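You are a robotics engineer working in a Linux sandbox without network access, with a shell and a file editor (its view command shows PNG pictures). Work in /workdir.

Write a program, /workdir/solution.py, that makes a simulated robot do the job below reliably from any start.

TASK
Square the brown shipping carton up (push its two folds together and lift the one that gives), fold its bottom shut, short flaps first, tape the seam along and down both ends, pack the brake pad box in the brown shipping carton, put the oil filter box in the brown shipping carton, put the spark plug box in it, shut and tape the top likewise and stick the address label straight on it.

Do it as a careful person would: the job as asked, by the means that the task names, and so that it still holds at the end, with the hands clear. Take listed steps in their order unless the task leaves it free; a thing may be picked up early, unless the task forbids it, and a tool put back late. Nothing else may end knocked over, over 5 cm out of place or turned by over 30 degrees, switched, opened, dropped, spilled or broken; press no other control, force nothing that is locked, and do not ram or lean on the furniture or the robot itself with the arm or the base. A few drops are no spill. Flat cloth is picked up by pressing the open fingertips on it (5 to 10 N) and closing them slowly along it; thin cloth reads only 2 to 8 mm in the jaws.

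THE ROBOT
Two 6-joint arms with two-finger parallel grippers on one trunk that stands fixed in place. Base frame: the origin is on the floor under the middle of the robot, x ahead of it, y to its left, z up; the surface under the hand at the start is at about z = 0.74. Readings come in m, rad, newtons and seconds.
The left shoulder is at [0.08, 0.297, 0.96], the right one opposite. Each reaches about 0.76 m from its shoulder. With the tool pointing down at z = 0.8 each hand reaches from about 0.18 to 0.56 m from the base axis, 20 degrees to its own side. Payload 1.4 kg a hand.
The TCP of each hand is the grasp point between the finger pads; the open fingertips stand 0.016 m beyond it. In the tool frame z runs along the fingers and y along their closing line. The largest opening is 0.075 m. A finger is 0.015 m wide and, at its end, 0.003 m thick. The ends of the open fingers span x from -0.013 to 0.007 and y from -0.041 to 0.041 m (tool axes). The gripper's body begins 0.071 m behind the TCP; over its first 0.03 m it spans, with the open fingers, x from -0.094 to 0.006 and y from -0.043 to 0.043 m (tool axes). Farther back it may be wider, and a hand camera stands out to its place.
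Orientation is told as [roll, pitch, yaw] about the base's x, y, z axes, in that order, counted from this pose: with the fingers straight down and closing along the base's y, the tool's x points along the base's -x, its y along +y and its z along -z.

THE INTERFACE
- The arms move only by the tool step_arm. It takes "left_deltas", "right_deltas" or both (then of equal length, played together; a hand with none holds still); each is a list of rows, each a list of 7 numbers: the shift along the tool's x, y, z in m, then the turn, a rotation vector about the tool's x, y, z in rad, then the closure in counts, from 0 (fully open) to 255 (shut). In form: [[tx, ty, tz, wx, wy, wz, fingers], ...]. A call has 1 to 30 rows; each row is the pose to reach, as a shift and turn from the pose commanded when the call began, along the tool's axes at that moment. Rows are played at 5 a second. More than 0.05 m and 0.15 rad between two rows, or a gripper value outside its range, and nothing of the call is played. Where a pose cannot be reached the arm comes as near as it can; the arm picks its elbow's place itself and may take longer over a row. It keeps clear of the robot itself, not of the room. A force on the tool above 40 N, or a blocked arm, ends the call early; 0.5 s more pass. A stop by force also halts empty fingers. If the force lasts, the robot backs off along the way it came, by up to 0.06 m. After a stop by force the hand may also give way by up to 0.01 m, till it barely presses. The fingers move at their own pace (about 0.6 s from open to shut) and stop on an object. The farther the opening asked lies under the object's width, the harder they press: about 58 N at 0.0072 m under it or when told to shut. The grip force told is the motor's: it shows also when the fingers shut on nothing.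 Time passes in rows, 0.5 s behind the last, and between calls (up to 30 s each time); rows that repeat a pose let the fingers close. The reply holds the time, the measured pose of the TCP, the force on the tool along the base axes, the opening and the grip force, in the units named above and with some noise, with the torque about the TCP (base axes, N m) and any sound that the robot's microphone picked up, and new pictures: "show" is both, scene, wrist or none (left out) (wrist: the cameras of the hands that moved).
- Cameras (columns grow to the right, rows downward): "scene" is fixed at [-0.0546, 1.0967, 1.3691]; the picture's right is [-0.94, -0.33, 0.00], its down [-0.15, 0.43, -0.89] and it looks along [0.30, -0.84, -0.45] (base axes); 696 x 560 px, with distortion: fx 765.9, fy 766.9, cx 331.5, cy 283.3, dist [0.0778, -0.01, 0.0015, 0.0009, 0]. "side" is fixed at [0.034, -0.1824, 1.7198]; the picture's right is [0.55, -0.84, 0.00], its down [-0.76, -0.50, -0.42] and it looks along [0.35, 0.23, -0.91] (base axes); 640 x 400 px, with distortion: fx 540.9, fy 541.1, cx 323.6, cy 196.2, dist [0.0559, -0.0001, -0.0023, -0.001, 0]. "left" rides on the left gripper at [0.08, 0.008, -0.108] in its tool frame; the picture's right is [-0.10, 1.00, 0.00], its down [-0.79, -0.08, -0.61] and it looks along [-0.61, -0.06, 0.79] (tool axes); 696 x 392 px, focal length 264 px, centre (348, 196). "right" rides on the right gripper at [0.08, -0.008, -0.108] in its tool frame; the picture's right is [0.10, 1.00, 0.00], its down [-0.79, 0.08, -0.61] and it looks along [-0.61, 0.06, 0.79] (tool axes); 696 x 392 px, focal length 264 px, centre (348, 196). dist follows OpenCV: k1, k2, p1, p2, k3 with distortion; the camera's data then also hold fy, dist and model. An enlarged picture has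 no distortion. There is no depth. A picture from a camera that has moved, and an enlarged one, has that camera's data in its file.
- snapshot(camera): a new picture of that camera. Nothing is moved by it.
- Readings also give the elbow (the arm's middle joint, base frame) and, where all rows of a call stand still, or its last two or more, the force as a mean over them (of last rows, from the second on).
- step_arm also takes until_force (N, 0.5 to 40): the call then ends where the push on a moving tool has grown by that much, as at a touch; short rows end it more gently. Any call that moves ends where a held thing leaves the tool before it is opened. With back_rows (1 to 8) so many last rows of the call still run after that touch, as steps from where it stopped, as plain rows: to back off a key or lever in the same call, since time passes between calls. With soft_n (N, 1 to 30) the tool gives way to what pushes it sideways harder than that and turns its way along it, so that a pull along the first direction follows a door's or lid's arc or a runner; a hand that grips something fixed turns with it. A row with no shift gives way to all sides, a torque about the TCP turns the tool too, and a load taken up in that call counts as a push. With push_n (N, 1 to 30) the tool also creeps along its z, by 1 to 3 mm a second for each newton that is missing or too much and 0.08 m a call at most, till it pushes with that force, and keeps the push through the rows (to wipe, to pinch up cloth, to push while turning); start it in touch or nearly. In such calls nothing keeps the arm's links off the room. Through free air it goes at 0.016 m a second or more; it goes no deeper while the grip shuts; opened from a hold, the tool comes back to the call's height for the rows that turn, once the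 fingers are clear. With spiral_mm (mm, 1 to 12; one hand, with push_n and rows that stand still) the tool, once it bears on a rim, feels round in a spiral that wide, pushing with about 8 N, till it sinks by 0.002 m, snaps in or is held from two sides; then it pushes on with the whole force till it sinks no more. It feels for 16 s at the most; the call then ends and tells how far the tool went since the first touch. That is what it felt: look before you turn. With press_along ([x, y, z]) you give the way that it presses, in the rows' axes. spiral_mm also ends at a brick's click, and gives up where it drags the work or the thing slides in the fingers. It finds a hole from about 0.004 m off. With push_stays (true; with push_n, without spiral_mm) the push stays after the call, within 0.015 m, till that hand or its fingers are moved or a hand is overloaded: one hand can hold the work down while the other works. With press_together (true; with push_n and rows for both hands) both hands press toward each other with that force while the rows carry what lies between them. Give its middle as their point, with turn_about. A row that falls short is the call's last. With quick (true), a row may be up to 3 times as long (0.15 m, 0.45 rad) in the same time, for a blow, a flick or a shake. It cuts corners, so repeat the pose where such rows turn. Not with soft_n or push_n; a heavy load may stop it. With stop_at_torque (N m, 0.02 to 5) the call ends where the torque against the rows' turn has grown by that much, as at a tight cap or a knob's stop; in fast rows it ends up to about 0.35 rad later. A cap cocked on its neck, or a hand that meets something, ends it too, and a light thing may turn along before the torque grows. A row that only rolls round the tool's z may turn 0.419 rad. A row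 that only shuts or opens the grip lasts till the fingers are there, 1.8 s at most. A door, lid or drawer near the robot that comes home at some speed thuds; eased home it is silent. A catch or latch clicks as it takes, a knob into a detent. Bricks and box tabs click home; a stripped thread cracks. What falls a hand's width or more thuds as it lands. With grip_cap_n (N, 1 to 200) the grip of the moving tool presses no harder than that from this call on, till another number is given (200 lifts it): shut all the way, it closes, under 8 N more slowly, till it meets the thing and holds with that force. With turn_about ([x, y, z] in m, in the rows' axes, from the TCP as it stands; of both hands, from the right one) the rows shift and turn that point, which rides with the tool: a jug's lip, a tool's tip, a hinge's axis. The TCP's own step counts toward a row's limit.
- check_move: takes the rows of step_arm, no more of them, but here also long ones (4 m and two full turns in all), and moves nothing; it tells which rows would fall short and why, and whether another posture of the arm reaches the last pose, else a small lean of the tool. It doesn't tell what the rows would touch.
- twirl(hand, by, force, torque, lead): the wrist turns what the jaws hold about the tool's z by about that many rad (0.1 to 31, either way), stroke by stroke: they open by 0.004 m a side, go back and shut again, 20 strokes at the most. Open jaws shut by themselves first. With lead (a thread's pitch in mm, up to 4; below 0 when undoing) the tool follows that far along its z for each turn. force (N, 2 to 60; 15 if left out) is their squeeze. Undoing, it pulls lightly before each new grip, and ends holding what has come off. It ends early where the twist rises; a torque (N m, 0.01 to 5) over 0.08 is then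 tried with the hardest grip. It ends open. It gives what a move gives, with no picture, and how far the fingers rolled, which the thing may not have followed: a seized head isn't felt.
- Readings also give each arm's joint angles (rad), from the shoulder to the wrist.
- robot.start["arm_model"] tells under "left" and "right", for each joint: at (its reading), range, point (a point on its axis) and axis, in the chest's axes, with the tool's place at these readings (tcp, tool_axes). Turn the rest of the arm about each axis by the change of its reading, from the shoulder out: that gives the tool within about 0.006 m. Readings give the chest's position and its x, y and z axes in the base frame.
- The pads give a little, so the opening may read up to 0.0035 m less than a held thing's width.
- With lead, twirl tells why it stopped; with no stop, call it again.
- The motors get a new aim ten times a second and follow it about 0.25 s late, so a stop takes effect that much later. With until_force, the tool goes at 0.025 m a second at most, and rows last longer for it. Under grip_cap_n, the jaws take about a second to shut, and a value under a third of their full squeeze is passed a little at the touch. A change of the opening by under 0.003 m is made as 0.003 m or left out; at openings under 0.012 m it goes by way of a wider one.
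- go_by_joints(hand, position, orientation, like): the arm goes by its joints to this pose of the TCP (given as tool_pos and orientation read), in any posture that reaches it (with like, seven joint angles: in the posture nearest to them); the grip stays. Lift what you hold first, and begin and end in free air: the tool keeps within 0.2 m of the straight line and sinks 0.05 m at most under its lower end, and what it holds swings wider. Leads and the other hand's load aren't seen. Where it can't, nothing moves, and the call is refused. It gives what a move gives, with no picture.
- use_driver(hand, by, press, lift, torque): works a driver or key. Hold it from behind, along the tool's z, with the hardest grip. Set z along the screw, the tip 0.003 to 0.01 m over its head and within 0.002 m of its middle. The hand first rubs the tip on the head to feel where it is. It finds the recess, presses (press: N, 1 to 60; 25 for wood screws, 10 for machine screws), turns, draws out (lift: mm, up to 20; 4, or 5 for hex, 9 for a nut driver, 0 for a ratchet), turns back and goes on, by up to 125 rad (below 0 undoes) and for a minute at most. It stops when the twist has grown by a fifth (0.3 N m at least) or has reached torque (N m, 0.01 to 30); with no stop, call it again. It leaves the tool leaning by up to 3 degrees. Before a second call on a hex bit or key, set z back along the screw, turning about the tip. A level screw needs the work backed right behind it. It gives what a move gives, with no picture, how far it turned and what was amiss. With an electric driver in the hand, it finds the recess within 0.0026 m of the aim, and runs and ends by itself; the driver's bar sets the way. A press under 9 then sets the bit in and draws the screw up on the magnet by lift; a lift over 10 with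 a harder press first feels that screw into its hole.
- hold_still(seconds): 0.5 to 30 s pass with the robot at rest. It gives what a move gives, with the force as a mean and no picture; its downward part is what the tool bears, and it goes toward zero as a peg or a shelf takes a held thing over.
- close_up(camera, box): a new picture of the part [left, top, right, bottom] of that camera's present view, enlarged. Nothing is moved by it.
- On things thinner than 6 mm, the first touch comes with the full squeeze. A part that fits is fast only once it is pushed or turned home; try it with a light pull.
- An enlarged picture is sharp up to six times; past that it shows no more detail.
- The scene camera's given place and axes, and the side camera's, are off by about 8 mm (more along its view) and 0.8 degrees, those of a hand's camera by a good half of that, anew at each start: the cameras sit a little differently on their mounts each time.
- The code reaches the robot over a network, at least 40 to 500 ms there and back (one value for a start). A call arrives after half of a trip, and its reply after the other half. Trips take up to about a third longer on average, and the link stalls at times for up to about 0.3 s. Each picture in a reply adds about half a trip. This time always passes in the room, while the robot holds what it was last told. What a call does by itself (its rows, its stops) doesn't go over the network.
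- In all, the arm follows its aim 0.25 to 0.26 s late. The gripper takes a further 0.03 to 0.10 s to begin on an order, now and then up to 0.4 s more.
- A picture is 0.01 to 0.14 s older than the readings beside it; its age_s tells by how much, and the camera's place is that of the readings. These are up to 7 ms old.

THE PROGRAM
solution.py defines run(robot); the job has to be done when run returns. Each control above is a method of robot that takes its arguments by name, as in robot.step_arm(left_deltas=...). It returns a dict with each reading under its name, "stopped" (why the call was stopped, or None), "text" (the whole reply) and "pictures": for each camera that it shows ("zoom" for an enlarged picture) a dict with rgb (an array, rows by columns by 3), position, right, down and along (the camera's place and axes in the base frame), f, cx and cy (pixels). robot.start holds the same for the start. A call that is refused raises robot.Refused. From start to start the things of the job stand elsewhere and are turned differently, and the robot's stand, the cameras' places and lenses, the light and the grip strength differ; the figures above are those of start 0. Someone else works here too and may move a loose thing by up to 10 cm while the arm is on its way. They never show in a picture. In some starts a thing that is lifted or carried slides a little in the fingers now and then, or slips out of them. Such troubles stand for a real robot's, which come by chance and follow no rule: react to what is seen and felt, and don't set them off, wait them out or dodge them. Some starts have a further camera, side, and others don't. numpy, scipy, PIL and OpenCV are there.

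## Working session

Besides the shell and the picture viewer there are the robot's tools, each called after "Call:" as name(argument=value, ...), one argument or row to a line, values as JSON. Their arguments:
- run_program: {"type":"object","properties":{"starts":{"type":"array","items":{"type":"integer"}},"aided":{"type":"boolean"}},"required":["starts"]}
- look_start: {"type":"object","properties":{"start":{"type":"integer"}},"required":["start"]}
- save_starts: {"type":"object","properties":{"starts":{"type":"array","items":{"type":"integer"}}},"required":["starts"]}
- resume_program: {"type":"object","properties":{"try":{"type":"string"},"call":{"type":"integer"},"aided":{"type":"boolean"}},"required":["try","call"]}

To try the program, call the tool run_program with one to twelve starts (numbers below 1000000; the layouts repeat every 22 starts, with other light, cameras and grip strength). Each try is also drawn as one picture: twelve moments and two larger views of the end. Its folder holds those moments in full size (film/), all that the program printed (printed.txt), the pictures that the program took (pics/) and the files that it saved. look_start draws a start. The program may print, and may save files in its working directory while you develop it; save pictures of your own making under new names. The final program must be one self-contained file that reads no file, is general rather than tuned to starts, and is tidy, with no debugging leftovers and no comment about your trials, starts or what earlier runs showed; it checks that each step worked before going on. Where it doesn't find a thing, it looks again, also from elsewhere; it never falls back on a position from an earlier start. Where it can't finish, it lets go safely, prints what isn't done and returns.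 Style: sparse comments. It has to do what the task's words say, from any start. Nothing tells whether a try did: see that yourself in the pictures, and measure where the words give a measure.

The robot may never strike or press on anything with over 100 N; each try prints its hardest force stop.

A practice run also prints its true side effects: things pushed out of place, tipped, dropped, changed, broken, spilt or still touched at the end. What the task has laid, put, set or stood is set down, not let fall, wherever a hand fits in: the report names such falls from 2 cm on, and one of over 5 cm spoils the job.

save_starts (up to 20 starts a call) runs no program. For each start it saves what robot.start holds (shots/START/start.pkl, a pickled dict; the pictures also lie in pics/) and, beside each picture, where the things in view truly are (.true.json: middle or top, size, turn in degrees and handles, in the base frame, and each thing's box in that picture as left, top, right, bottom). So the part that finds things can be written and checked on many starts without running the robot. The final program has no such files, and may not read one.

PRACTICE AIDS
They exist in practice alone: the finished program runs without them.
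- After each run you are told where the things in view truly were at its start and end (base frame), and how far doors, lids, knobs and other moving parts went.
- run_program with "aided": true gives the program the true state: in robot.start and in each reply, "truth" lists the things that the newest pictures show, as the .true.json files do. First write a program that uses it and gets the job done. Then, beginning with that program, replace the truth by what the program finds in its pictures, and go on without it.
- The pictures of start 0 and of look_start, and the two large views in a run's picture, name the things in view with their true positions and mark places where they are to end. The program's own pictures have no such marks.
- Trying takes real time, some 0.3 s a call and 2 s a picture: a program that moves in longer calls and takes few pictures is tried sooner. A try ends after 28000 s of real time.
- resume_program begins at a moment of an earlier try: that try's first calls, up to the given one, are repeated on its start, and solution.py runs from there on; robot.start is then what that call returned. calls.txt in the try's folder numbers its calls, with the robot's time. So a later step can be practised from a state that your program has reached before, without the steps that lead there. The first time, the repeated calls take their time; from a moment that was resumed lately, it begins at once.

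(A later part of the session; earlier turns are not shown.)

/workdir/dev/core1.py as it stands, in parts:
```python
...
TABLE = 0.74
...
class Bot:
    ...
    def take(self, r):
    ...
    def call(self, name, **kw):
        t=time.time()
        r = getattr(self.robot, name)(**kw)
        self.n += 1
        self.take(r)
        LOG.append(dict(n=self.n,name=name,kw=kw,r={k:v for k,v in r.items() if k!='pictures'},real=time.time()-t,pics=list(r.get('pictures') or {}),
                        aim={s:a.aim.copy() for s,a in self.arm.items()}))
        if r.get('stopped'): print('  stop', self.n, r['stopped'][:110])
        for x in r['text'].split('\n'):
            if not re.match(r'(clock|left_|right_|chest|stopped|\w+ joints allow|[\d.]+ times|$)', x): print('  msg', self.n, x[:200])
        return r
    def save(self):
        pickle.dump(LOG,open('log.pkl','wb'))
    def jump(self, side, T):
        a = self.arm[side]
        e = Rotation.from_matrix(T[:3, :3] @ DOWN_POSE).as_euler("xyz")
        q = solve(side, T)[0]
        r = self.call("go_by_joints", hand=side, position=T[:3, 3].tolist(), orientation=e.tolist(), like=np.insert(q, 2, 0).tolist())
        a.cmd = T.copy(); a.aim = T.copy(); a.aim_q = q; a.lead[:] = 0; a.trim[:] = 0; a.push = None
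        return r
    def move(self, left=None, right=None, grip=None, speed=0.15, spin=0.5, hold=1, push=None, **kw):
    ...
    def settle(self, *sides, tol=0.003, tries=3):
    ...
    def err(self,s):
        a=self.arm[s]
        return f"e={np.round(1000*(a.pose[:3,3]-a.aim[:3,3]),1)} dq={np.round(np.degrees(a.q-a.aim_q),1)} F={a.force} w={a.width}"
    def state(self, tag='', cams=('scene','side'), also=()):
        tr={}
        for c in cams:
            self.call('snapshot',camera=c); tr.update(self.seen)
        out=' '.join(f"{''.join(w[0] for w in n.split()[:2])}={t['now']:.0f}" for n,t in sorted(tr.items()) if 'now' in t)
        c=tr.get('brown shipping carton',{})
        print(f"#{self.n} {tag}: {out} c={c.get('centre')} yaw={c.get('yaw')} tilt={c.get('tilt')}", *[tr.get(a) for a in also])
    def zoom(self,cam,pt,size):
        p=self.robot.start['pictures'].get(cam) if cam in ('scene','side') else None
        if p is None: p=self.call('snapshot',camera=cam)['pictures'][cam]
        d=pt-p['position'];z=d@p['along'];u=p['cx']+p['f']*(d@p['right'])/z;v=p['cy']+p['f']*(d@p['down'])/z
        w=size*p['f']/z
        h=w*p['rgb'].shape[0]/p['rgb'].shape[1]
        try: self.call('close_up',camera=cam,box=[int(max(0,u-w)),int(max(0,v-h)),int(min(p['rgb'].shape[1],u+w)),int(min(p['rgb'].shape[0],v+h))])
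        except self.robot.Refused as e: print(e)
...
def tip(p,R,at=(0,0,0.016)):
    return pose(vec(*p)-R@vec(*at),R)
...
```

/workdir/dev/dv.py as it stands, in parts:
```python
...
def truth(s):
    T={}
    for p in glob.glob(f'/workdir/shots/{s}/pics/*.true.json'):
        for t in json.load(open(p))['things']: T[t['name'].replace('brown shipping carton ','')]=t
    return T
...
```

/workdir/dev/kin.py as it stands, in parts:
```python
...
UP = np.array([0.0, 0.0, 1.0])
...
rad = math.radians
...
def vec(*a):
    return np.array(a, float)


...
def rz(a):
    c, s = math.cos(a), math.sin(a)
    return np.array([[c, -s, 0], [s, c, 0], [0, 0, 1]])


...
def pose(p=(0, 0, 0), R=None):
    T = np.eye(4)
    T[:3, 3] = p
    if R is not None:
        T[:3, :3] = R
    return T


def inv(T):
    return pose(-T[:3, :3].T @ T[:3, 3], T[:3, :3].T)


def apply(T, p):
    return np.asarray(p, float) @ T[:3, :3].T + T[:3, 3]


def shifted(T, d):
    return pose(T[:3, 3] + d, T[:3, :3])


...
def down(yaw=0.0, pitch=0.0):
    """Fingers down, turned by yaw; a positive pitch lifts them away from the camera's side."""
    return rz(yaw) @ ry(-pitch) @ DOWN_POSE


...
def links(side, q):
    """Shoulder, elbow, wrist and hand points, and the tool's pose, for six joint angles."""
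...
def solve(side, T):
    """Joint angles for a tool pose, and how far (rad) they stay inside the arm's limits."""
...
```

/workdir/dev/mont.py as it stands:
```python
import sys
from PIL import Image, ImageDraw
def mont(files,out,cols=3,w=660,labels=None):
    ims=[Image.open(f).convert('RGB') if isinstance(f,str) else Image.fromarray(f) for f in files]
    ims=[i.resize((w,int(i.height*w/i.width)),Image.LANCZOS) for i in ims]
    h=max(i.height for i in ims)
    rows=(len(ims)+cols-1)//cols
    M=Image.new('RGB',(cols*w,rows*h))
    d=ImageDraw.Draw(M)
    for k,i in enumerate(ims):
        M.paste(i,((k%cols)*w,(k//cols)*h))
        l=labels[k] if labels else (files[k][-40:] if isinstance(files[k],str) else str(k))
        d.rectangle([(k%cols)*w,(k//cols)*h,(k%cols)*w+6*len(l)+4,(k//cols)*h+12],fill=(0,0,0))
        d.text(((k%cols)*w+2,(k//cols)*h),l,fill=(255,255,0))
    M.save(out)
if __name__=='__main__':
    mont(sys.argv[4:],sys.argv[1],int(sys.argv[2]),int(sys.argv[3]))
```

View /workdir/tmp/a.png

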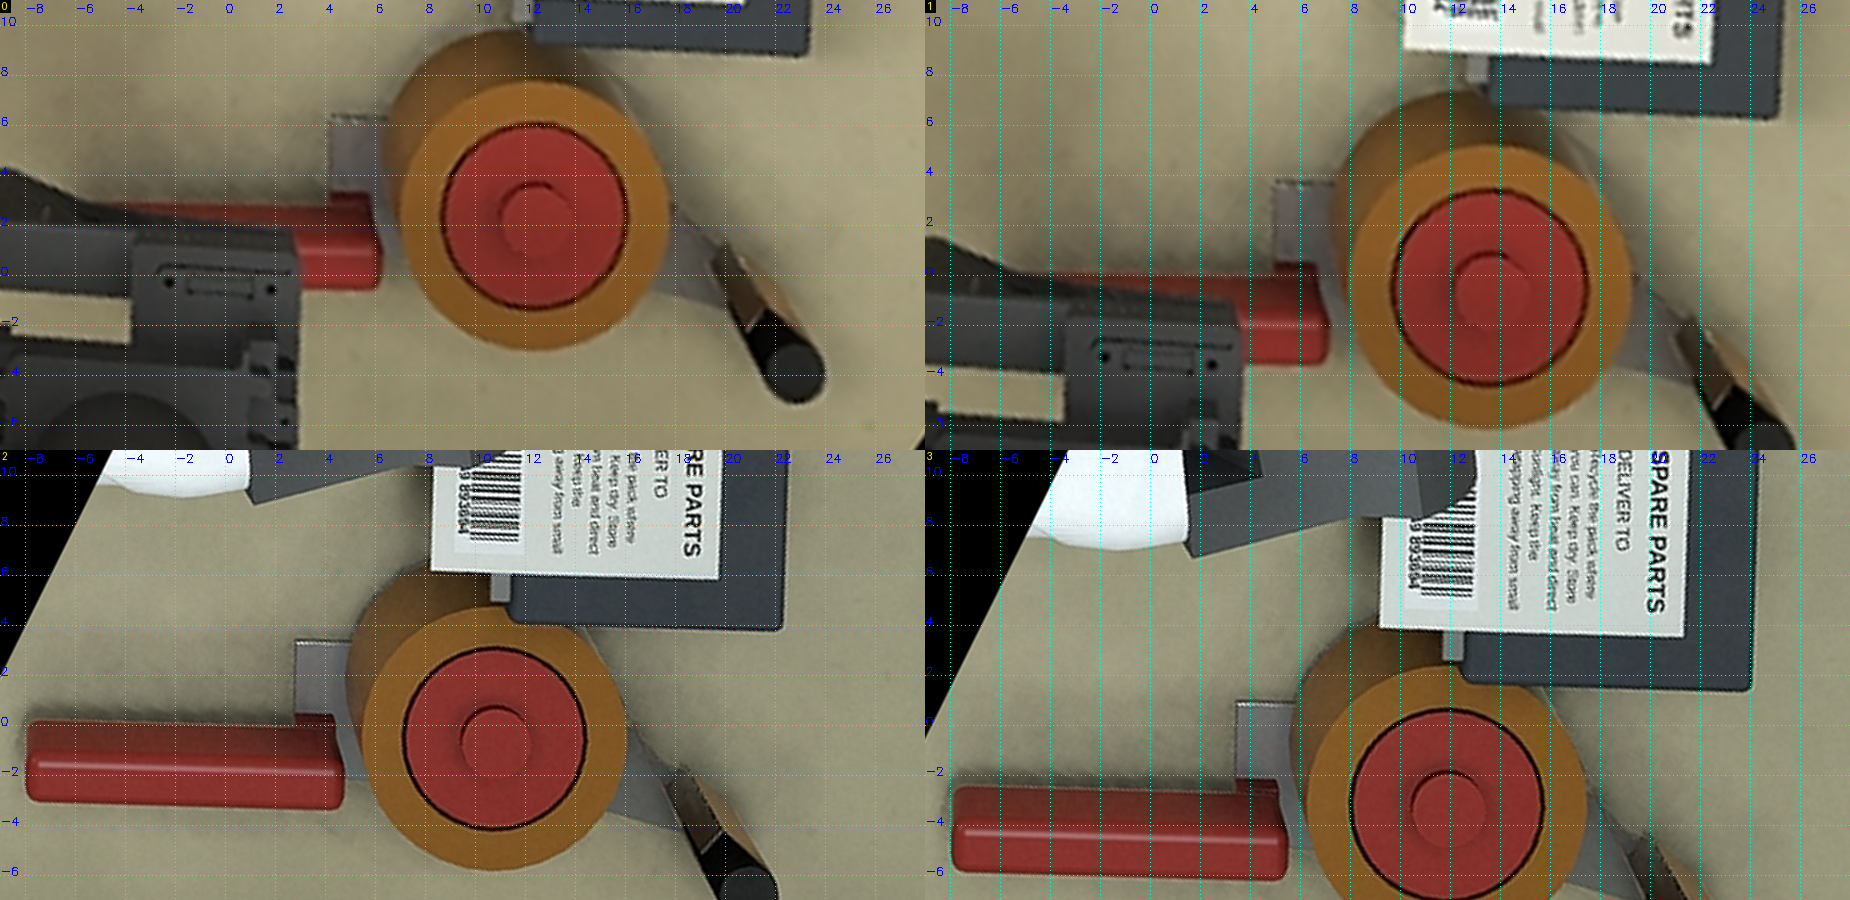

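```bash
cd /workdir && python3 - <<'E'
s=open('dev/core1.py').read()
s=s.replace("(clock|left_|right_|chest|stopped|","(clock|taken|left_|right_|chest|stopped|")
s=s.replace("""    def save(self):""","""    def mark(self,tag,**extra):
        pickle.dump(dict(n=self.n,arm={s:vars(a) for s,a in self.arm.items()},truth=self.truth,extra=extra),open(f'state_{tag}.pkl','wb'));print('mark',tag,self.n)
    def restore(self):
        import base64
        d=pickle.loads(base64.b64decode(STATE));self.n=d['n'];self.truth=d['truth']
        for s,a in self.arm.items(): vars(a).update(d['arm'][s])
        self.take(self.robot.start)
        return d['extra']
    def save(self):""")
open('dev/core1.py','w').write(s)
E
cat dev/b0.sh
cat > dev/b0.sh <<'E'
#!/bin/sh
cat dev/kin.py dev/core1.py > solution.py
if [ -n "$2" ]; then echo "STATE='$(base64 -w0 $2)'" >> solution.py; fi
cat $1 >> solution.py
E
cat > dev/e7.py <<'E'
import re
ROLLER=vec(0.229,-0.037,0.029)
def gunpose(roller,s,phi):
    gx=-UP*math.cos(phi)-s*math.sin(phi); gz=np.cross(UP,s); R=np.column_stack([gx,np.cross(gz,gx),gz])
    return pose(roller-R@ROLLER,R)
def run(robot):
  b=Bot(robot)
  try:
    g=b.truth['red tape gun'];G=pose((*g['handles'][0][:2],TABLE),rz(rad(g['yaw'])))
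    H=pose((0.025,0,0.026),down(0,rad(40)))
    RL=down(rad(-90),rad(25))
    b.jump('left',tip((0.36,0.14,0.85),RL))
    b.move(left=tip((0.36,0.14,0.77),RL),grip={'left':255});b.settle('left')
    b.move(left=tip((0.36,0.14,0.74),RL),speed=0.03);print(b.err('left'))
    T=G@H
    b.jump('right',shifted(T,vec(-0.02,0,0.1)))
    b.move(right=shifted(T,vec(-0.01,0,0.04)));b.settle('right')
    b.move(right=T,speed=0.04);b.settle('right')
    b.move(grip={'right':255},hold=5);print('shut',b.err('right'),b.last['right_gripper_force'])
    b.right.trim[:]=0
    b.right.load=(vec(0,0,4.0),apply(inv(H),[0.12,0.015,0.029]))
    b.move(right=shifted(T,vec(0,0,0.15)),speed=0.08,hold=3);print('lift',b.err('right'))
    s=-vec(math.cos(rad(15)),math.sin(rad(15)),0)
    P=vec(0.42,-0.03,0.765)
    A=gunpose(P+vec(0,0,0.06),s,rad(35))@H
    q1=solve('right',A)[0]
    mid=shifted(b.right.aim,vec(0,0.1,0.1));q0=solve('right',mid)[0]
    b.move(right=[links('right',q0+(q1-q0)*k/4)[-1] for k in range(5)],hold=3,speed=0.12,spin=0.5);print('turn',b.err('right'))
    b.settle('right');print('settled',b.err('right'),np.degrees(b.right.trim))
    b.move(right=gunpose(P+vec(0,0,0.02),s,rad(35))@H,speed=0.05);b.settle('right')
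    def look(tag):
        print(tag,b.err('right'),'roller',apply(b.right.pose@inv(H),ROLLER))
        b.zoom('left',apply(b.right.pose@inv(H),ROLLER)+vec(0.02,0,0),0.09)
    look('above');b.mark('above',H=H,s=s,P=P)
    for dz in (0.0,-0.01,-0.02):
        b.move(right=gunpose(P+vec(0,0,dz),s,rad(35))@H,speed=0.02,hold=3);look(f'down {dz}')
    for d in (0.03,0.06,0.1):
        b.move(right=gunpose(P+s*d+vec(0,0,-0.02),s,rad(35))@H,speed=0.03,hold=3);look(f'roll {d}')
    b.mark('rolled',H=H,s=s,P=P)
    b.state('rolled',also=['red tape gun']);print(b.seen.keys())
    b.move(right=gunpose(P+s*0.12+vec(0,0,0.02),s,rad(35))@H,speed=0.03,hold=3);look('lift')
    for phi in (15,0,-15,-30,-45):
        b.move(right=gunpose(P+s*0.13+vec(0,0,0.015),s,rad(phi))@H,speed=0.08,hold=3);look(f'phi {phi}')
    b.state('end',also=['red tape gun'])
  finally: b.save()
E
sh dev/b0.sh dev/e7.py && python3 -c "import solution"
```

```text
#!/bin/sh
cd /workdir; cat dev/kin.py dev/core1.py $1 > solution.py; python3 -c "import ast;ast.parse(open('solution.py').read())"
```

Call:
run_program(
  starts=[0],
  aided=true,
)

```text
start 0: the program ran to its end; ended at 62 s after 60 calls; force stops 0; side effects: order left is still touched; order gun is still touched; picture: runs/011_start0/film.png
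truly, at the start (base frame, m): brown shipping carton middle [0.347, 0.117, 0.742], turned -102.0 degrees; brake pad box middle [0.38, 0.292, 0.754], turned 161.0 degrees; brown shipping carton inside top [0.303, 0.127, 0.818], turned -102.0 degrees; oil filter box middle [0.512, 0.064, 0.761], turned 162.0 degrees; spark plug box middle [0.313, 0.41, 0.752], turned -6.0 degrees; address label middle [0.369, -0.284, 0.815], turned -101.0 degrees; label feeder middle [0.395, -0.289, 0.777], turned -101.0 degrees; brown shipping carton left bottom flap middle [0.27, 0.165, 0.748], turned to 0.0 degrees (shut 90.0, open 0.0); red tape gun middle [0.435, -0.469, 0.769], turned 1.0 degrees; brown shipping carton left wall middle [0.353, 0.147, 0.748], turned to 2.0 degrees (shut 90.0, open 0.0); brown shipping carton front bottom flap middle [0.26, 0.136, 0.742], turned to 0.0 degrees (shut 90.0, open 0.0); brown shipping carton left top flap middle [0.436, 0.129, 0.748], turned to 0.0 degrees (shut 90.0, open 0.0); brown shipping carton front top flap middle [0.434, 0.099, 0.742], turned to 0.0 degrees (shut 90.0, open 0.0); brown shipping carton back bottom flap middle [0.228, -0.01, 0.751], turned to 0.0 degrees (shut 90.0, open 0.0); brown shipping carton back wall middle [0.315, -0.029, 0.751], turned to 178.0 degrees (shut 90.0, open 0.0); brown shipping carton right top flap middle [0.392, -0.077, 0.744], turned to -0.0 degrees (shut 90.0, open 0.0)
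truly, at the end (base frame, m): brown shipping carton middle [0.349, 0.116, 0.742], turned -103.0 degrees; brake pad box middle [0.38, 0.292, 0.754], turned 161.0 degrees; brown shipping carton inside top [0.305, 0.126, 0.818], turned -103.0 degrees; oil filter box middle [0.512, 0.064, 0.761], turned 162.0 degrees; spark plug box middle [0.313, 0.41, 0.752], turned -6.0 degrees; address label middle [0.369, -0.284, 0.815], turned -101.0 degrees; brown shipping carton left wall middle [0.355, 0.146, 0.748], turned to 2.0 degrees (shut 90.0, open 0.0); brown shipping carton left top flap middle [0.438, 0.127, 0.748], turned to 0.0 degrees (shut 90.0, open 0.0); brown shipping carton front top flap middle [0.435, 0.097, 0.742], turned to 0.0 degrees (shut 90.0, open 0.0); brown shipping carton left bottom flap middle [0.272, 0.164, 0.748], turned to 0.0 degrees (shut 90.0, open 0.0); red tape gun middle [0.397, -0.033, 0.879], turned -170.0 degrees; brown shipping carton front bottom flap middle [0.262, 0.136, 0.742], turned to 0.0 degrees (shut 90.0, open 0.0); brown shipping carton back wall middle [0.316, -0.03, 0.751], turned to 178.0 degrees (shut 90.0, open 0.0); brown shipping carton back top flap middle [0.403, -0.049, 0.751], turned to 0.5 degrees (shut 90.0, open 0.0); brown shipping carton back bottom flap middle [0.229, -0.011, 0.751], turned to 0.0 degrees (shut 90.0, open 0.0); brown shipping carton right wall middle [0.309, -0.06, 0.744], turned to 2.0 degrees (shut 90.0, open 0.0)
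truly, parts that move: brown shipping carton left bottom flap turns from 90 (shut) to 0 (open) degrees: 0 at the start, 0 to 0 on the way, 0 at the end; brown shipping carton left wall turns from 90 (shut) to 0 (open) degrees: 2 at the start, 2 to 2 on the way, 2 at the end; brown shipping carton front bottom flap turns from 90 (shut) to 0 (open) degrees: 0 at the start, 0 to 0 on the way, 0 at the end; brown shipping carton left top flap turns from 90 (shut) to 0 (open) degrees: 0 at the start, 0 to 0 on the way, 0 at the end; brown shipping carton front top flap turns from 90 (shut) to 0 (open) degrees: 0 at the start, 0 to 0 on the way, 0 at the end; brown shipping carton back bottom flap turns from 90 (shut) to 0 (open) degrees: 0 at the start, 0 to 0 on the way, 0 at the end; brown shipping carton back wall turns from 90 (shut) to 0 (open) degrees: 178 at the start, 178 to 178 on the way, 178 at the end; brown shipping carton right top flap turns from 90 (shut) to 0 (open) degrees: -0 at the start, -0.1 to -0 on the way, -0.1 at the end
=[ 5.  -1.6 -2.9] w=0.0218 roller [ 0.3795 -0.0323  0.7673]
roll 0.1 e=[ 5.1  3.7 15. ] dq=[-0.2 -0.3 -1.  -2.4 -2.1 -1.2] F=[ 5.5 -0.6 -3.9] w=0.0218 roller [ 0.3407 -0.0411  0.7674]
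mark rolled 38
#40 rolled: bb=0 bt=0 bw=178 fb=0 ft=0 lb=0 lt=0 lw=2 rb=-0 c=[0.348, 0.117, 0.742] yaw=-102.0 tilt=0 {'name': 'red tape gun', 'centre': [0.301, -0.056, 0.904], 'size': [0.307, 0.125, 0.058], 'yaw': 21.0, 'tilt': 91, 'foot_top_z': [0.747, 1.06], 'handles': [[0.231, -0.083, 0.962]]}
dict_keys(['brown shipping carton', 'brake pad box', 'inside', 'oil filter box', 'spark plug box', 'address label', 'left wall', 'left top flap', 'front top flap', 'left bottom flap', 'red tape gun', 'front bottom flap', 'back wall', 'back top flap', 'right bottom flap', 'back bottom flap'])
lift e=[-1.3  0.6  3.6] dq=[-0.1 -0.4  0.  -0.3 -1.   0. ] F=[ 0.4 -0.7 -8.1] w=0.0218 roller [ 0.3039 -0.0567  0.7895]
phi 15 e=[ 0.9 -1.4 -2.2] dq=[-0.3  0.3  0.1 -0.1  0.2 -0.5] F=[-5.3  1.4 -4.4] w=0.0218 roller [ 0.2961 -0.0661  0.7778]
phi 0 e=[-0.9 -1.8  0.2] dq=[-0.2  0.  -0.2  0.7  0.2 -0.7] F=[-5.   0.  -5.5] w=0.0218 roller [ 0.2935 -0.0664  0.7803]
phi -15 e=[-0.9 -1.   1.4] dq=[ 0.  -0.5  0.3 -0.1  0.3 -0. ] F=[-7.6  0.6 -5.5] w=0.0218 roller [ 0.295  -0.0651  0.7809]
  !! out of reach right -0.028 [0.3  0.89 1.11 1.56 0.68 1.62]
  !! out of reach right -0.149 [0.29 1.01 0.94 1.68 0.68 1.62]
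  msg 53 right hand out of reach, approached as far as the arm can: row 3 (row 3: joint 4 at its end (1 is at the shoulder); short by 0.007 m and 0.035 rad)
phi -30 e=[-16.5  -4.1  14.2] dq=[  0.  -10.6  14.7 -10.8  -0.3   0.3] F=[-7.1 -0.5 -3.3] w=0.0218 roller [ 0.2953 -0.0615  0.7803]
  !! out of reach right -0.273 [0.29 1.13 0.75 1.81 0.68 1.61]
  !! out of reach right -0.464 [0.29 1.32 0.44 2.   0.68 1.61]
  !! out of reach right -0.601 [0.29 1.46 0.24 2.14 0.68 1.61]
  !! out of reach right -0.635 [0.29 1.49 0.24 2.17 0.68 1.6 ]
  msg 56 right hand out of reach, approached as far as the arm can: row 1 (row 1: joint 4 at its end (1 is at the shoulder); short by 0.011 m and 0.052 rad)
phi -45 e=[-51.8 -13.4  52.4] dq=[  0.3 -37.9  54.7 -38.6  -0.    1.1] F=[-7.  -0.2 -4.3] w=0.0218 roller [ 0.2939 -0.0617  0.7793]
#60 end: bb=0 bt=0 bw=178 fb=0 ft=0 lb=0 lt=0 lw=2 rt=-0 c=[0.349, 0.116, 0.742] yaw=-103.0 tilt=0 {'name': 'red tape gun', 'centre': [0.397, -0.033, 0.879], 'size': [0.307, 0.125, 0.058], 'yaw': -170.0, 'tilt': 93, 'foot_top_z': [0.712, 1.046], 'handles': [[0.415, -0.032, 0.972]]}
```

```bash
cd /workdir && head -12 runs/011_start0/printed.txt; python3 dev/mont.py /tmp/m.png 3 600 runs/011_start0/pics/*zoom.png
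```

```text
e=[-3.3  2.  11.5] dq=[-0.3 -2.1 -0.4  3.3 -0.3  0.2] F=[-2.5 -0.2 14.2] w=0.0
shut e=[ 2.  -0.5  0.6] dq=[ 0.1  0.   0.1 -0.7  0.1 -0.1] F=[ 2.3 -0.6  1.1] w=0.0218 57.6
lift e=[-0.9 -0.8  0.6] dq=[-0.  -0.4  0.3 -0.3  0.4 -0.4] F=[ 0.6  0.7 -6.8] w=0.0218
turn e=[-0.8 -0.8 -4.8] dq=[ 0.1 -0.   0.6  0.1  0.9  0.4] F=[-0.7 -0.4 -0.6] w=0.0218
settled e=[-0.7 -0.7 -2. ] dq=[ 0.  -0.   0.3 -0.   0.2  0.3] F=[-4.8 -0.3 -4.6] w=0.0218 [-0.1006  0.0344 -0.4251 -0.0654 -0.6495 -0.265 ]
above e=[-0.4  0.5 -1.3] dq=[ 0.   0.3 -0.1  0.4 -0.  -0. ] F=[-0.1 -1.  -1.3] w=0.0218 roller [ 0.418  -0.0295  0.7829]
mark above 20
down 0.0 e=[1.3 1.2 2.7] dq=[ 0.   0.2 -0.6 -0.1 -0.4 -0.3] F=[-1.4  0.4  0.1] w=0.0218 roller [ 0.4228 -0.0267  0.7686]
down -0.01 e=[2.4 2.1 8.7] dq=[-0.1 -0.2 -0.7 -1.  -1.4 -0.8] F=[ 0.  -0.3  1.1] w=0.0218 roller [ 0.4288 -0.0215  0.7675]
down -0.02 e=[ 4.6  4.2 14.6] dq=[-0.1 -0.2 -1.1 -2.3 -2.2 -1.1] F=[ 0.5 -0.6  1.3] w=0.0218 roller [ 0.4362 -0.0147  0.7667]
roll 0.03 e=[ 3.5  3.3 15.4] dq=[-0.2 -0.7 -0.8 -2.3 -2.4 -1.1] F=[ 6.2  0.3 -3.6] w=0.0218 roller [ 0.406  -0.0228  0.7676]
roll 0.06 e=[ 5.3  2.2 14.9] dq=[-0.6 -0.4 -1.1 -1.8 -2.4 -1.6] F=[ 5.  -1.6 -2.9] w=0.0218 roller [ 0.3795 -0.0323  0.7673]
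```

View /tmp/m.png

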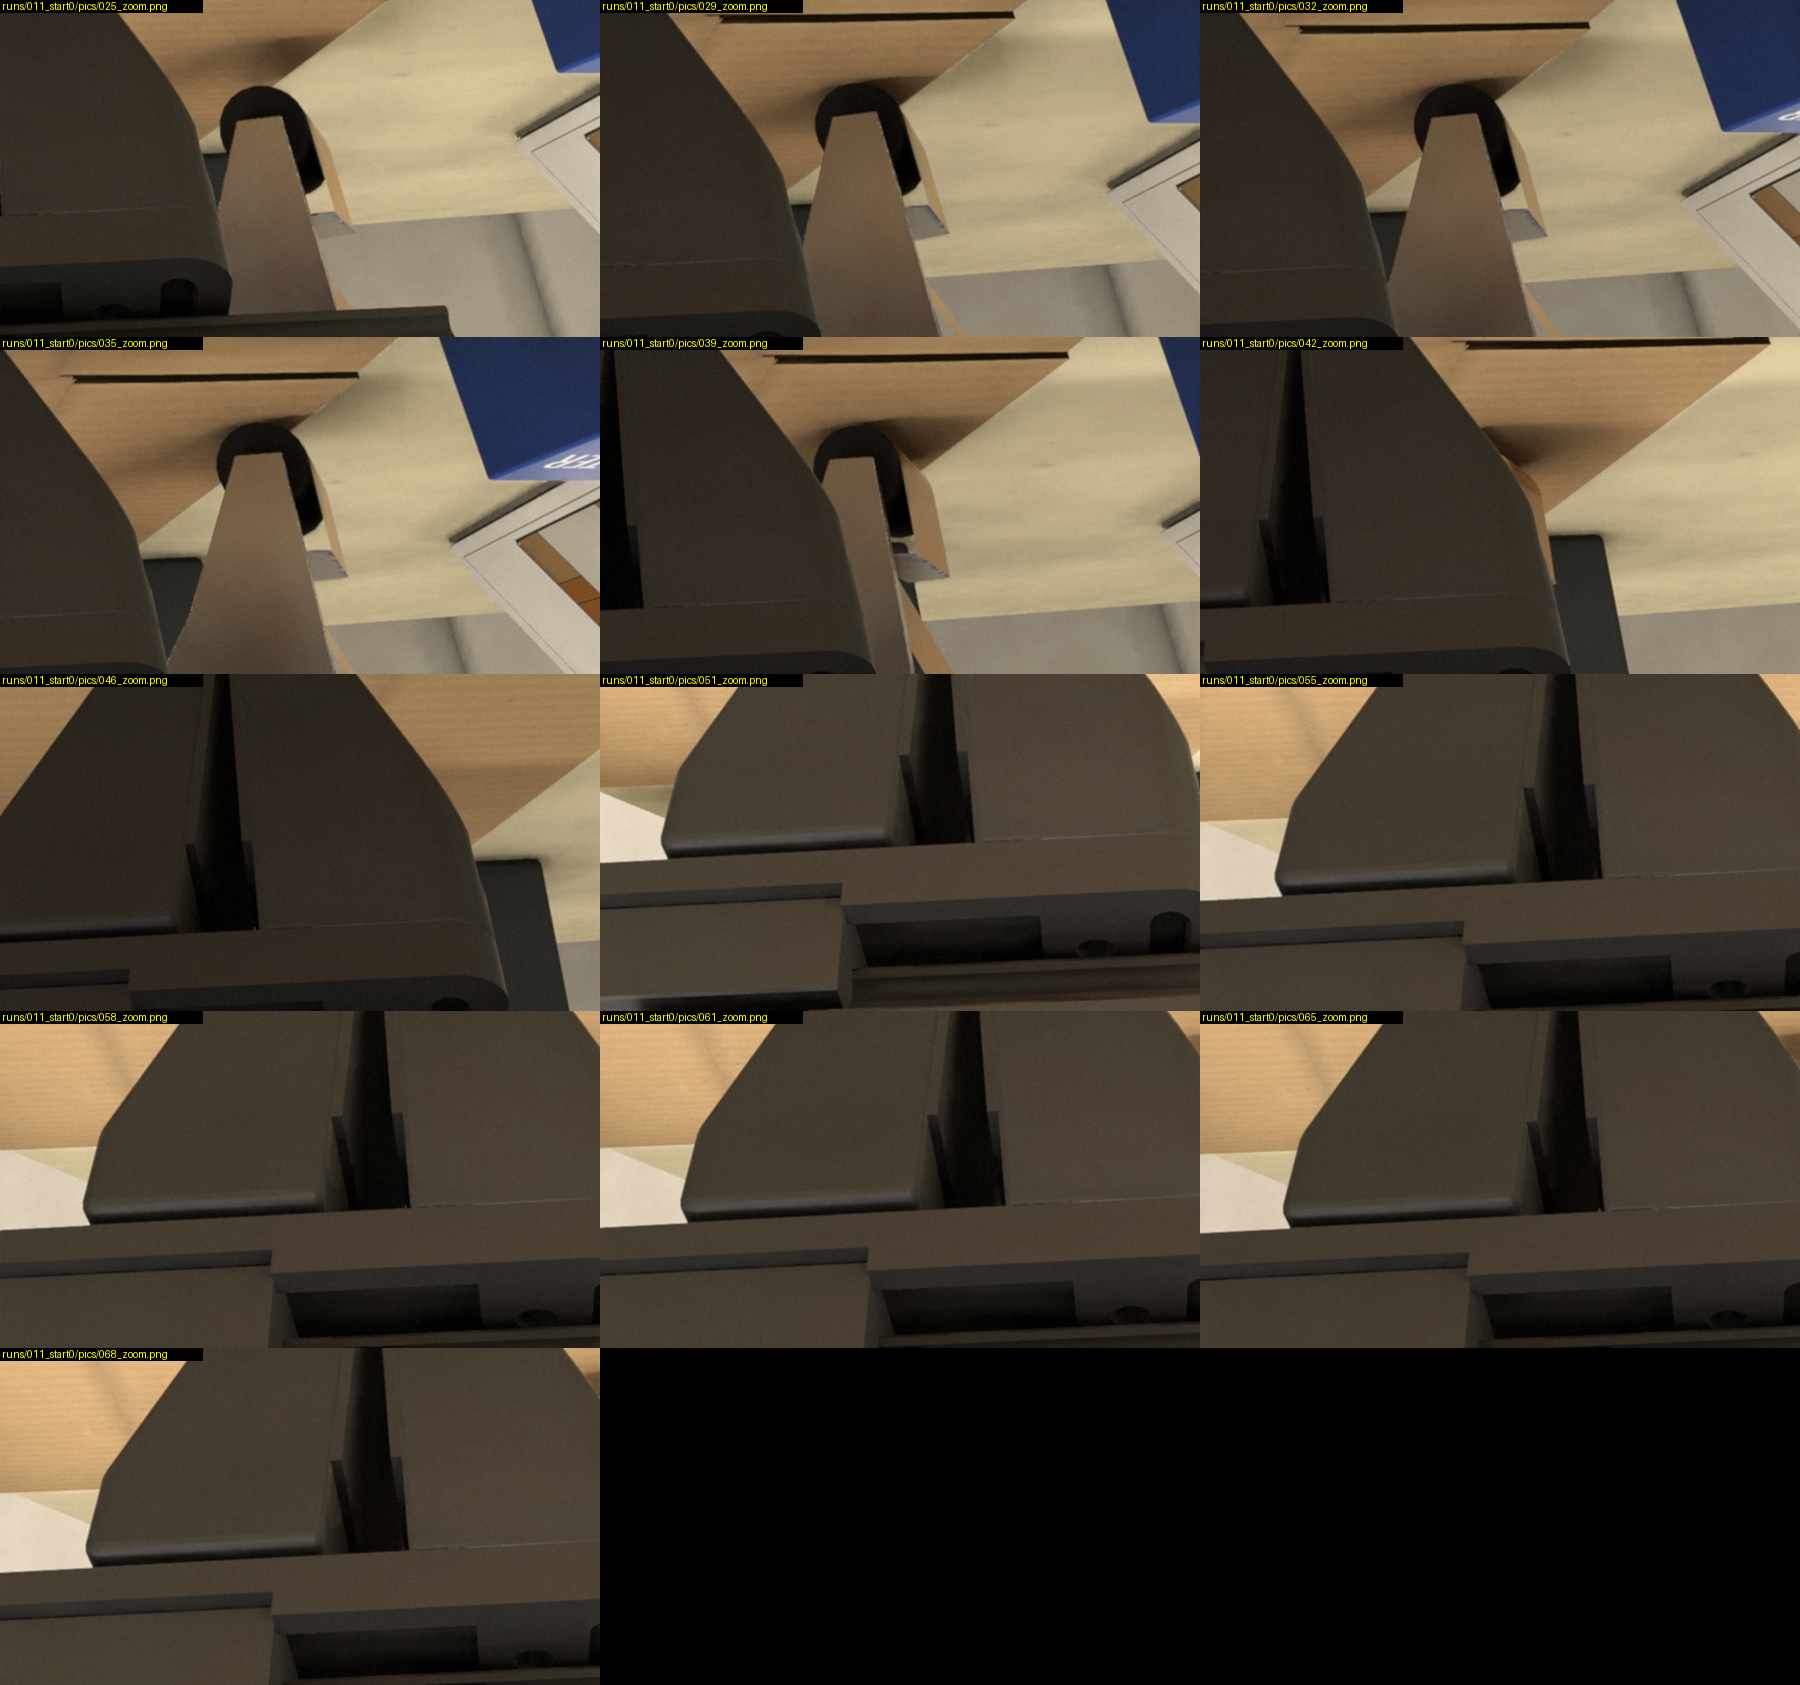

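```bash
cd /workdir && cat > dev/e8.py <<'E'
import re
ROLLER=vec(0.229,-0.037,0.029)
def gunpose(roller,s,phi):
    gx=-UP*math.cos(phi)-s*math.sin(phi); gz=np.cross(UP,s); R=np.column_stack([gx,np.cross(gz,gx),gz])
    return pose(roller-R@ROLLER,R)
def run(robot):
  b=Bot(robot)
  try:
    X=b.restore();H,s,P=X['H'],X['s'],X['P']
    at=apply(inv(H),ROLLER)
    RL=down(rad(-45),rad(10))
    b.move(left=tip((0.36,0.14,0.78),down(rad(-90),rad(25))),speed=0.05)
    b.move(left=tip((0.33,0.10,0.77),RL));b.settle('left')
    b.move(left=tip((0.33,0.10,0.74),RL),speed=0.03);print(b.err('left'))
    def look(tag):
        print(tag,b.err('right'),'roller',apply(b.right.pose@inv(H),ROLLER),b.last['right_wrist_torque'])
        b.zoom('left',apply(b.right.pose@inv(H),ROLLER)+vec(0.02,0,0),0.12)
    d=0;phi=rad(20);P=P+s*0.01
    b.move(right=gunpose(P+vec(0,0,0.01),s,phi)@H,speed=0.05,hold=2)
    b.move(right=gunpose(P,s,phi)@H,speed=0.02,hold=2)
    for F in (4,8,14):
        b.move(push={'right':(vec(0,0,-F),at)},hold=4);print(F,b.err('right'))
        d+=0.035
        b.move(right=gunpose(P+s*d,s,phi)@H,speed=0.03,hold=3);look(f'roll {F}')
    b.mark('rolled',H=H,s=s,P=P)
    b.state('rolled',also=['red tape gun']);print(b.seen.keys())
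    b.move(push={'right':None},hold=3)
    b.move(right=gunpose(P+s*0.13+vec(0,0,0.03),s,phi)@H,speed=0.03,hold=3);look('lift')
    b.state('end',also=['red tape gun'])
  finally: b.save()
E
sh dev/b0.sh dev/e8.py runs/011_start0/state_above.pkl && python3 -c "import solution"
```

```text
(no output)
```

Call:
resume_program(
  try="runs/011_start0",
  call=20,
  aided=true,
)

```text
start 0: the program ran to its end; ended at 63 s after 27 calls; force stops 0; side effects: order left is still touched; order gun is still touched; picture: runs/012_start0/film.png
truly, at the start (base frame, m): brown shipping carton middle [0.347, 0.117, 0.742], turned -102.0 degrees; brake pad box middle [0.38, 0.292, 0.754], turned 161.0 degrees; brown shipping carton inside top [0.303, 0.127, 0.818], turned -102.0 degrees; oil filter box middle [0.512, 0.064, 0.761], turned 162.0 degrees; spark plug box middle [0.313, 0.41, 0.752], turned -6.0 degrees; address label middle [0.369, -0.284, 0.815], turned -101.0 degrees; label feeder middle [0.395, -0.289, 0.777], turned -101.0 degrees; brown shipping carton left bottom flap middle [0.27, 0.165, 0.748], turned to 0.0 degrees (shut 90.0, open 0.0); red tape gun middle [0.435, -0.469, 0.769], turned 1.0 degrees; brown shipping carton left wall middle [0.353, 0.147, 0.748], turned to 2.0 degrees (shut 90.0, open 0.0); brown shipping carton front bottom flap middle [0.26, 0.136, 0.742], turned to 0.0 degrees (shut 90.0, open 0.0); brown shipping carton left top flap middle [0.436, 0.129, 0.748], turned to 0.0 degrees (shut 90.0, open 0.0); brown shipping carton front top flap middle [0.434, 0.099, 0.742], turned to 0.0 degrees (shut 90.0, open 0.0); brown shipping carton back bottom flap middle [0.228, -0.01, 0.751], turned to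 0.0 degrees (shut 90.0, open 0.0); brown shipping carton back wall middle [0.315, -0.029, 0.751], turned to 178.0 degrees (shut 90.0, open 0.0); brown shipping carton right top flap middle [0.392, -0.077, 0.744], turned to -0.0 degrees (shut 90.0, open 0.0)
truly, at the end (base frame, m): brown shipping carton middle [0.348, 0.117, 0.742], turned -102.0 degrees; brake pad box middle [0.38, 0.292, 0.754], turned 161.0 degrees; brown shipping carton inside top [0.305, 0.126, 0.818], turned -102.0 degrees; oil filter box middle [0.512, 0.064, 0.761], turned 162.0 degrees; spark plug box middle [0.313, 0.41, 0.752], turned -6.0 degrees; address label middle [0.369, -0.284, 0.815], turned -101.0 degrees; brown shipping carton left wall middle [0.355, 0.146, 0.748], turned to 2.0 degrees (shut 90.0, open 0.0); brown shipping carton front bottom flap middle [0.261, 0.136, 0.742], turned to 0.0 degrees (shut 90.0, open 0.0); brown shipping carton left bottom flap middle [0.272, 0.164, 0.748], turned to 0.0 degrees (shut 90.0, open 0.0); red tape gun middle [0.29, -0.067, 0.937], turned 18.0 degrees; brown shipping carton front top flap middle [0.435, 0.097, 0.742], turned to 0.0 degrees (shut 90.0, open 0.0); brown shipping carton left top flap middle [0.438, 0.128, 0.748], turned to 0.0 degrees (shut 90.0, open 0.0); brown shipping carton back wall middle [0.316, -0.03, 0.751], turned to 178.0 degrees (shut 90.0, open 0.0); brown shipping carton back bottom flap middle [0.229, -0.011, 0.751], turned to 0.0 degrees (shut 90.0, open 0.0); brown shipping carton back top flap middle [0.403, -0.049, 0.751], turned to 0.5 degrees (shut 90.0, open 0.0); label feeder middle [0.395, -0.289, 0.777], turned -101.0 degrees
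truly, parts that move: brown shipping carton left bottom flap turns from 90 (shut) to 0 (open) degrees: 0 at the start, 0 to 0 on the way, 0 at the end; brown shipping carton left wall turns from 90 (shut) to 0 (open) degrees: 2 at the start, 2 to 2 on the way, 2 at the end; brown shipping carton front bottom flap turns from 90 (shut) to 0 (open) degrees: 0 at the start, 0 to 0 on the way, 0 at the end; brown shipping carton left top flap turns from 90 (shut) to 0 (open) degrees: 0 at the start, 0 to 0 on the way, 0 at the end; brown shipping carton front top flap turns from 90 (shut) to 0 (open) degrees: 0 at the start, 0 to 0 on the way, 0 at the end; brown shipping carton back bottom flap turns from 90 (shut) to 0 (open) degrees: 0 at the start, 0 to 0 on the way, 0 at the end; brown shipping carton back wall turns from 90 (shut) to 0 (open) degrees: 178 at the start, 178 to 178 on the way, 178 at the end; brown shipping carton right top flap turns from 90 (shut) to 0 (open) degrees: -0 at the start, -0 to -0 on the way, -0 at the end
e=[-2.1  0.6 12.1] dq=[ 0.2 -1.9 -0.5  3.   0.2  0.6] F=[-2.4  1.7 13.4] w=0.0
4 e=[2.3 0.6 3.8] dq=[-0.2  0.1 -0.5 -0.6 -0.8 -0.7] F=[ 0.8 -0.8  4.5] w=0.0218
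roll 4 e=[ 0.5 -0.1  4.6] dq=[-0.3 -0.3 -0.  -0.7 -1.1 -0.8] F=[ 5.4 -0.1 -1.2] w=0.0218 roller [ 0.3814 -0.037   0.7706] [0.01, -0.02, 0.05]
8 e=[ 0.5 -0.1  3.5] dq=[-0.3 -0.2  0.1 -0.6 -0.8 -0.8] F=[3.9 0.  3.2] w=0.0218
roll 8 e=[ 4.7 -0.3  2.3] dq=[-0.4  0.1 -0.3 -1.3 -0.1 -1.3] F=[ 5.3 -0.2  2.7] w=0.0218 roller [ 0.3562 -0.0491  0.7691] [0.03, -0.27, 0.01]
14 e=[ 3.  -1.4 -0.4] dq=[-0.3 -0.3  0.4 -1.7  0.7 -1. ] F=[ 3.8 -0.9  8.4] w=0.0218
roll 14 e=[ 6.7 -1.2 -1.5] dq=[-0.2 -0.2  0.3 -2.4  1.5 -1.2] F=[ 4.8 -0.9  6.3] w=0.0218 roller [ 0.3284 -0.0631  0.7661] [0.37, -0.64, 0.1]
mark rolled 39
#41 rolled: bb=0 bt=0 bw=178 fb=0 ft=0 lb=0 lt=0 lw=2 rw=2 c=[0.348, 0.117, 0.742] yaw=-102.0 tilt=0 {'name': 'red tape gun', 'centre': [0.326, -0.058, 0.914], 'size': [0.307, 0.125, 0.058], 'yaw': 17.0, 'tilt': 89, 'foot_top_z': [0.748, 1.079], 'handles': [[0.272, -0.075, 0.99]]}
dict_keys(['brown shipping carton', 'brake pad box', 'inside', 'oil filter box', 'spark plug box', 'address label', 'left wall', 'front bottom flap', 'left bottom flap', 'red tape gun', 'front top flap', 'left top flap', 'back wall', 'back bottom flap', 'right wall', 'back top flap'])
lift e=[-0.5 -1.4 -1.4] dq=[-0.3 -0.3  0.3  0.1  0.3 -0.2] F=[ 1.  -0.6 -6.5] w=0.0218 roller [ 0.285  -0.0687  0.7937] [-0.05, 0.08, -0.02]
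#47 end: bb=0 bt=0 bw=178 fb=0 ft=0 lb=0 lt=0 lw=2 rw=2 c=[0.348, 0.117, 0.742] yaw=-102.0 tilt=0 {'name': 'red tape gun', 'centre': [0.29, -0.067, 0.937], 'size': [0.307, 0.125, 0.058], 'yaw': 18.0, 'tilt': 90, 'foot_top_z': [0.771, 1.103], 'handles': [[0.241, -0.083, 1.017]]}
```

```bash
cd /workdir; ls runs/012_start0/pics; python3 dev/mont.py /tmp/m.png 2 700 runs/012_start0/pics/*zoom.png $(ls runs/012_start0/pics/*side.png | tail -2)
```

```text
026_zoom.json
026_zoom.png
039_left.json
039_left.png
040_zoom.json
040_zoom.png
043_left.json
043_left.png
044_zoom.json
044_zoom.png
048_left.json
048_left.png
049_zoom.json
049_zoom.png
050_scene.json
050_scene.png
051_side.json
051_side.png
054_left.json
054_left.png
055_zoom.json
055_zoom.png
057_scene.json
057_scene.png
058_side.json
058_side.png
```

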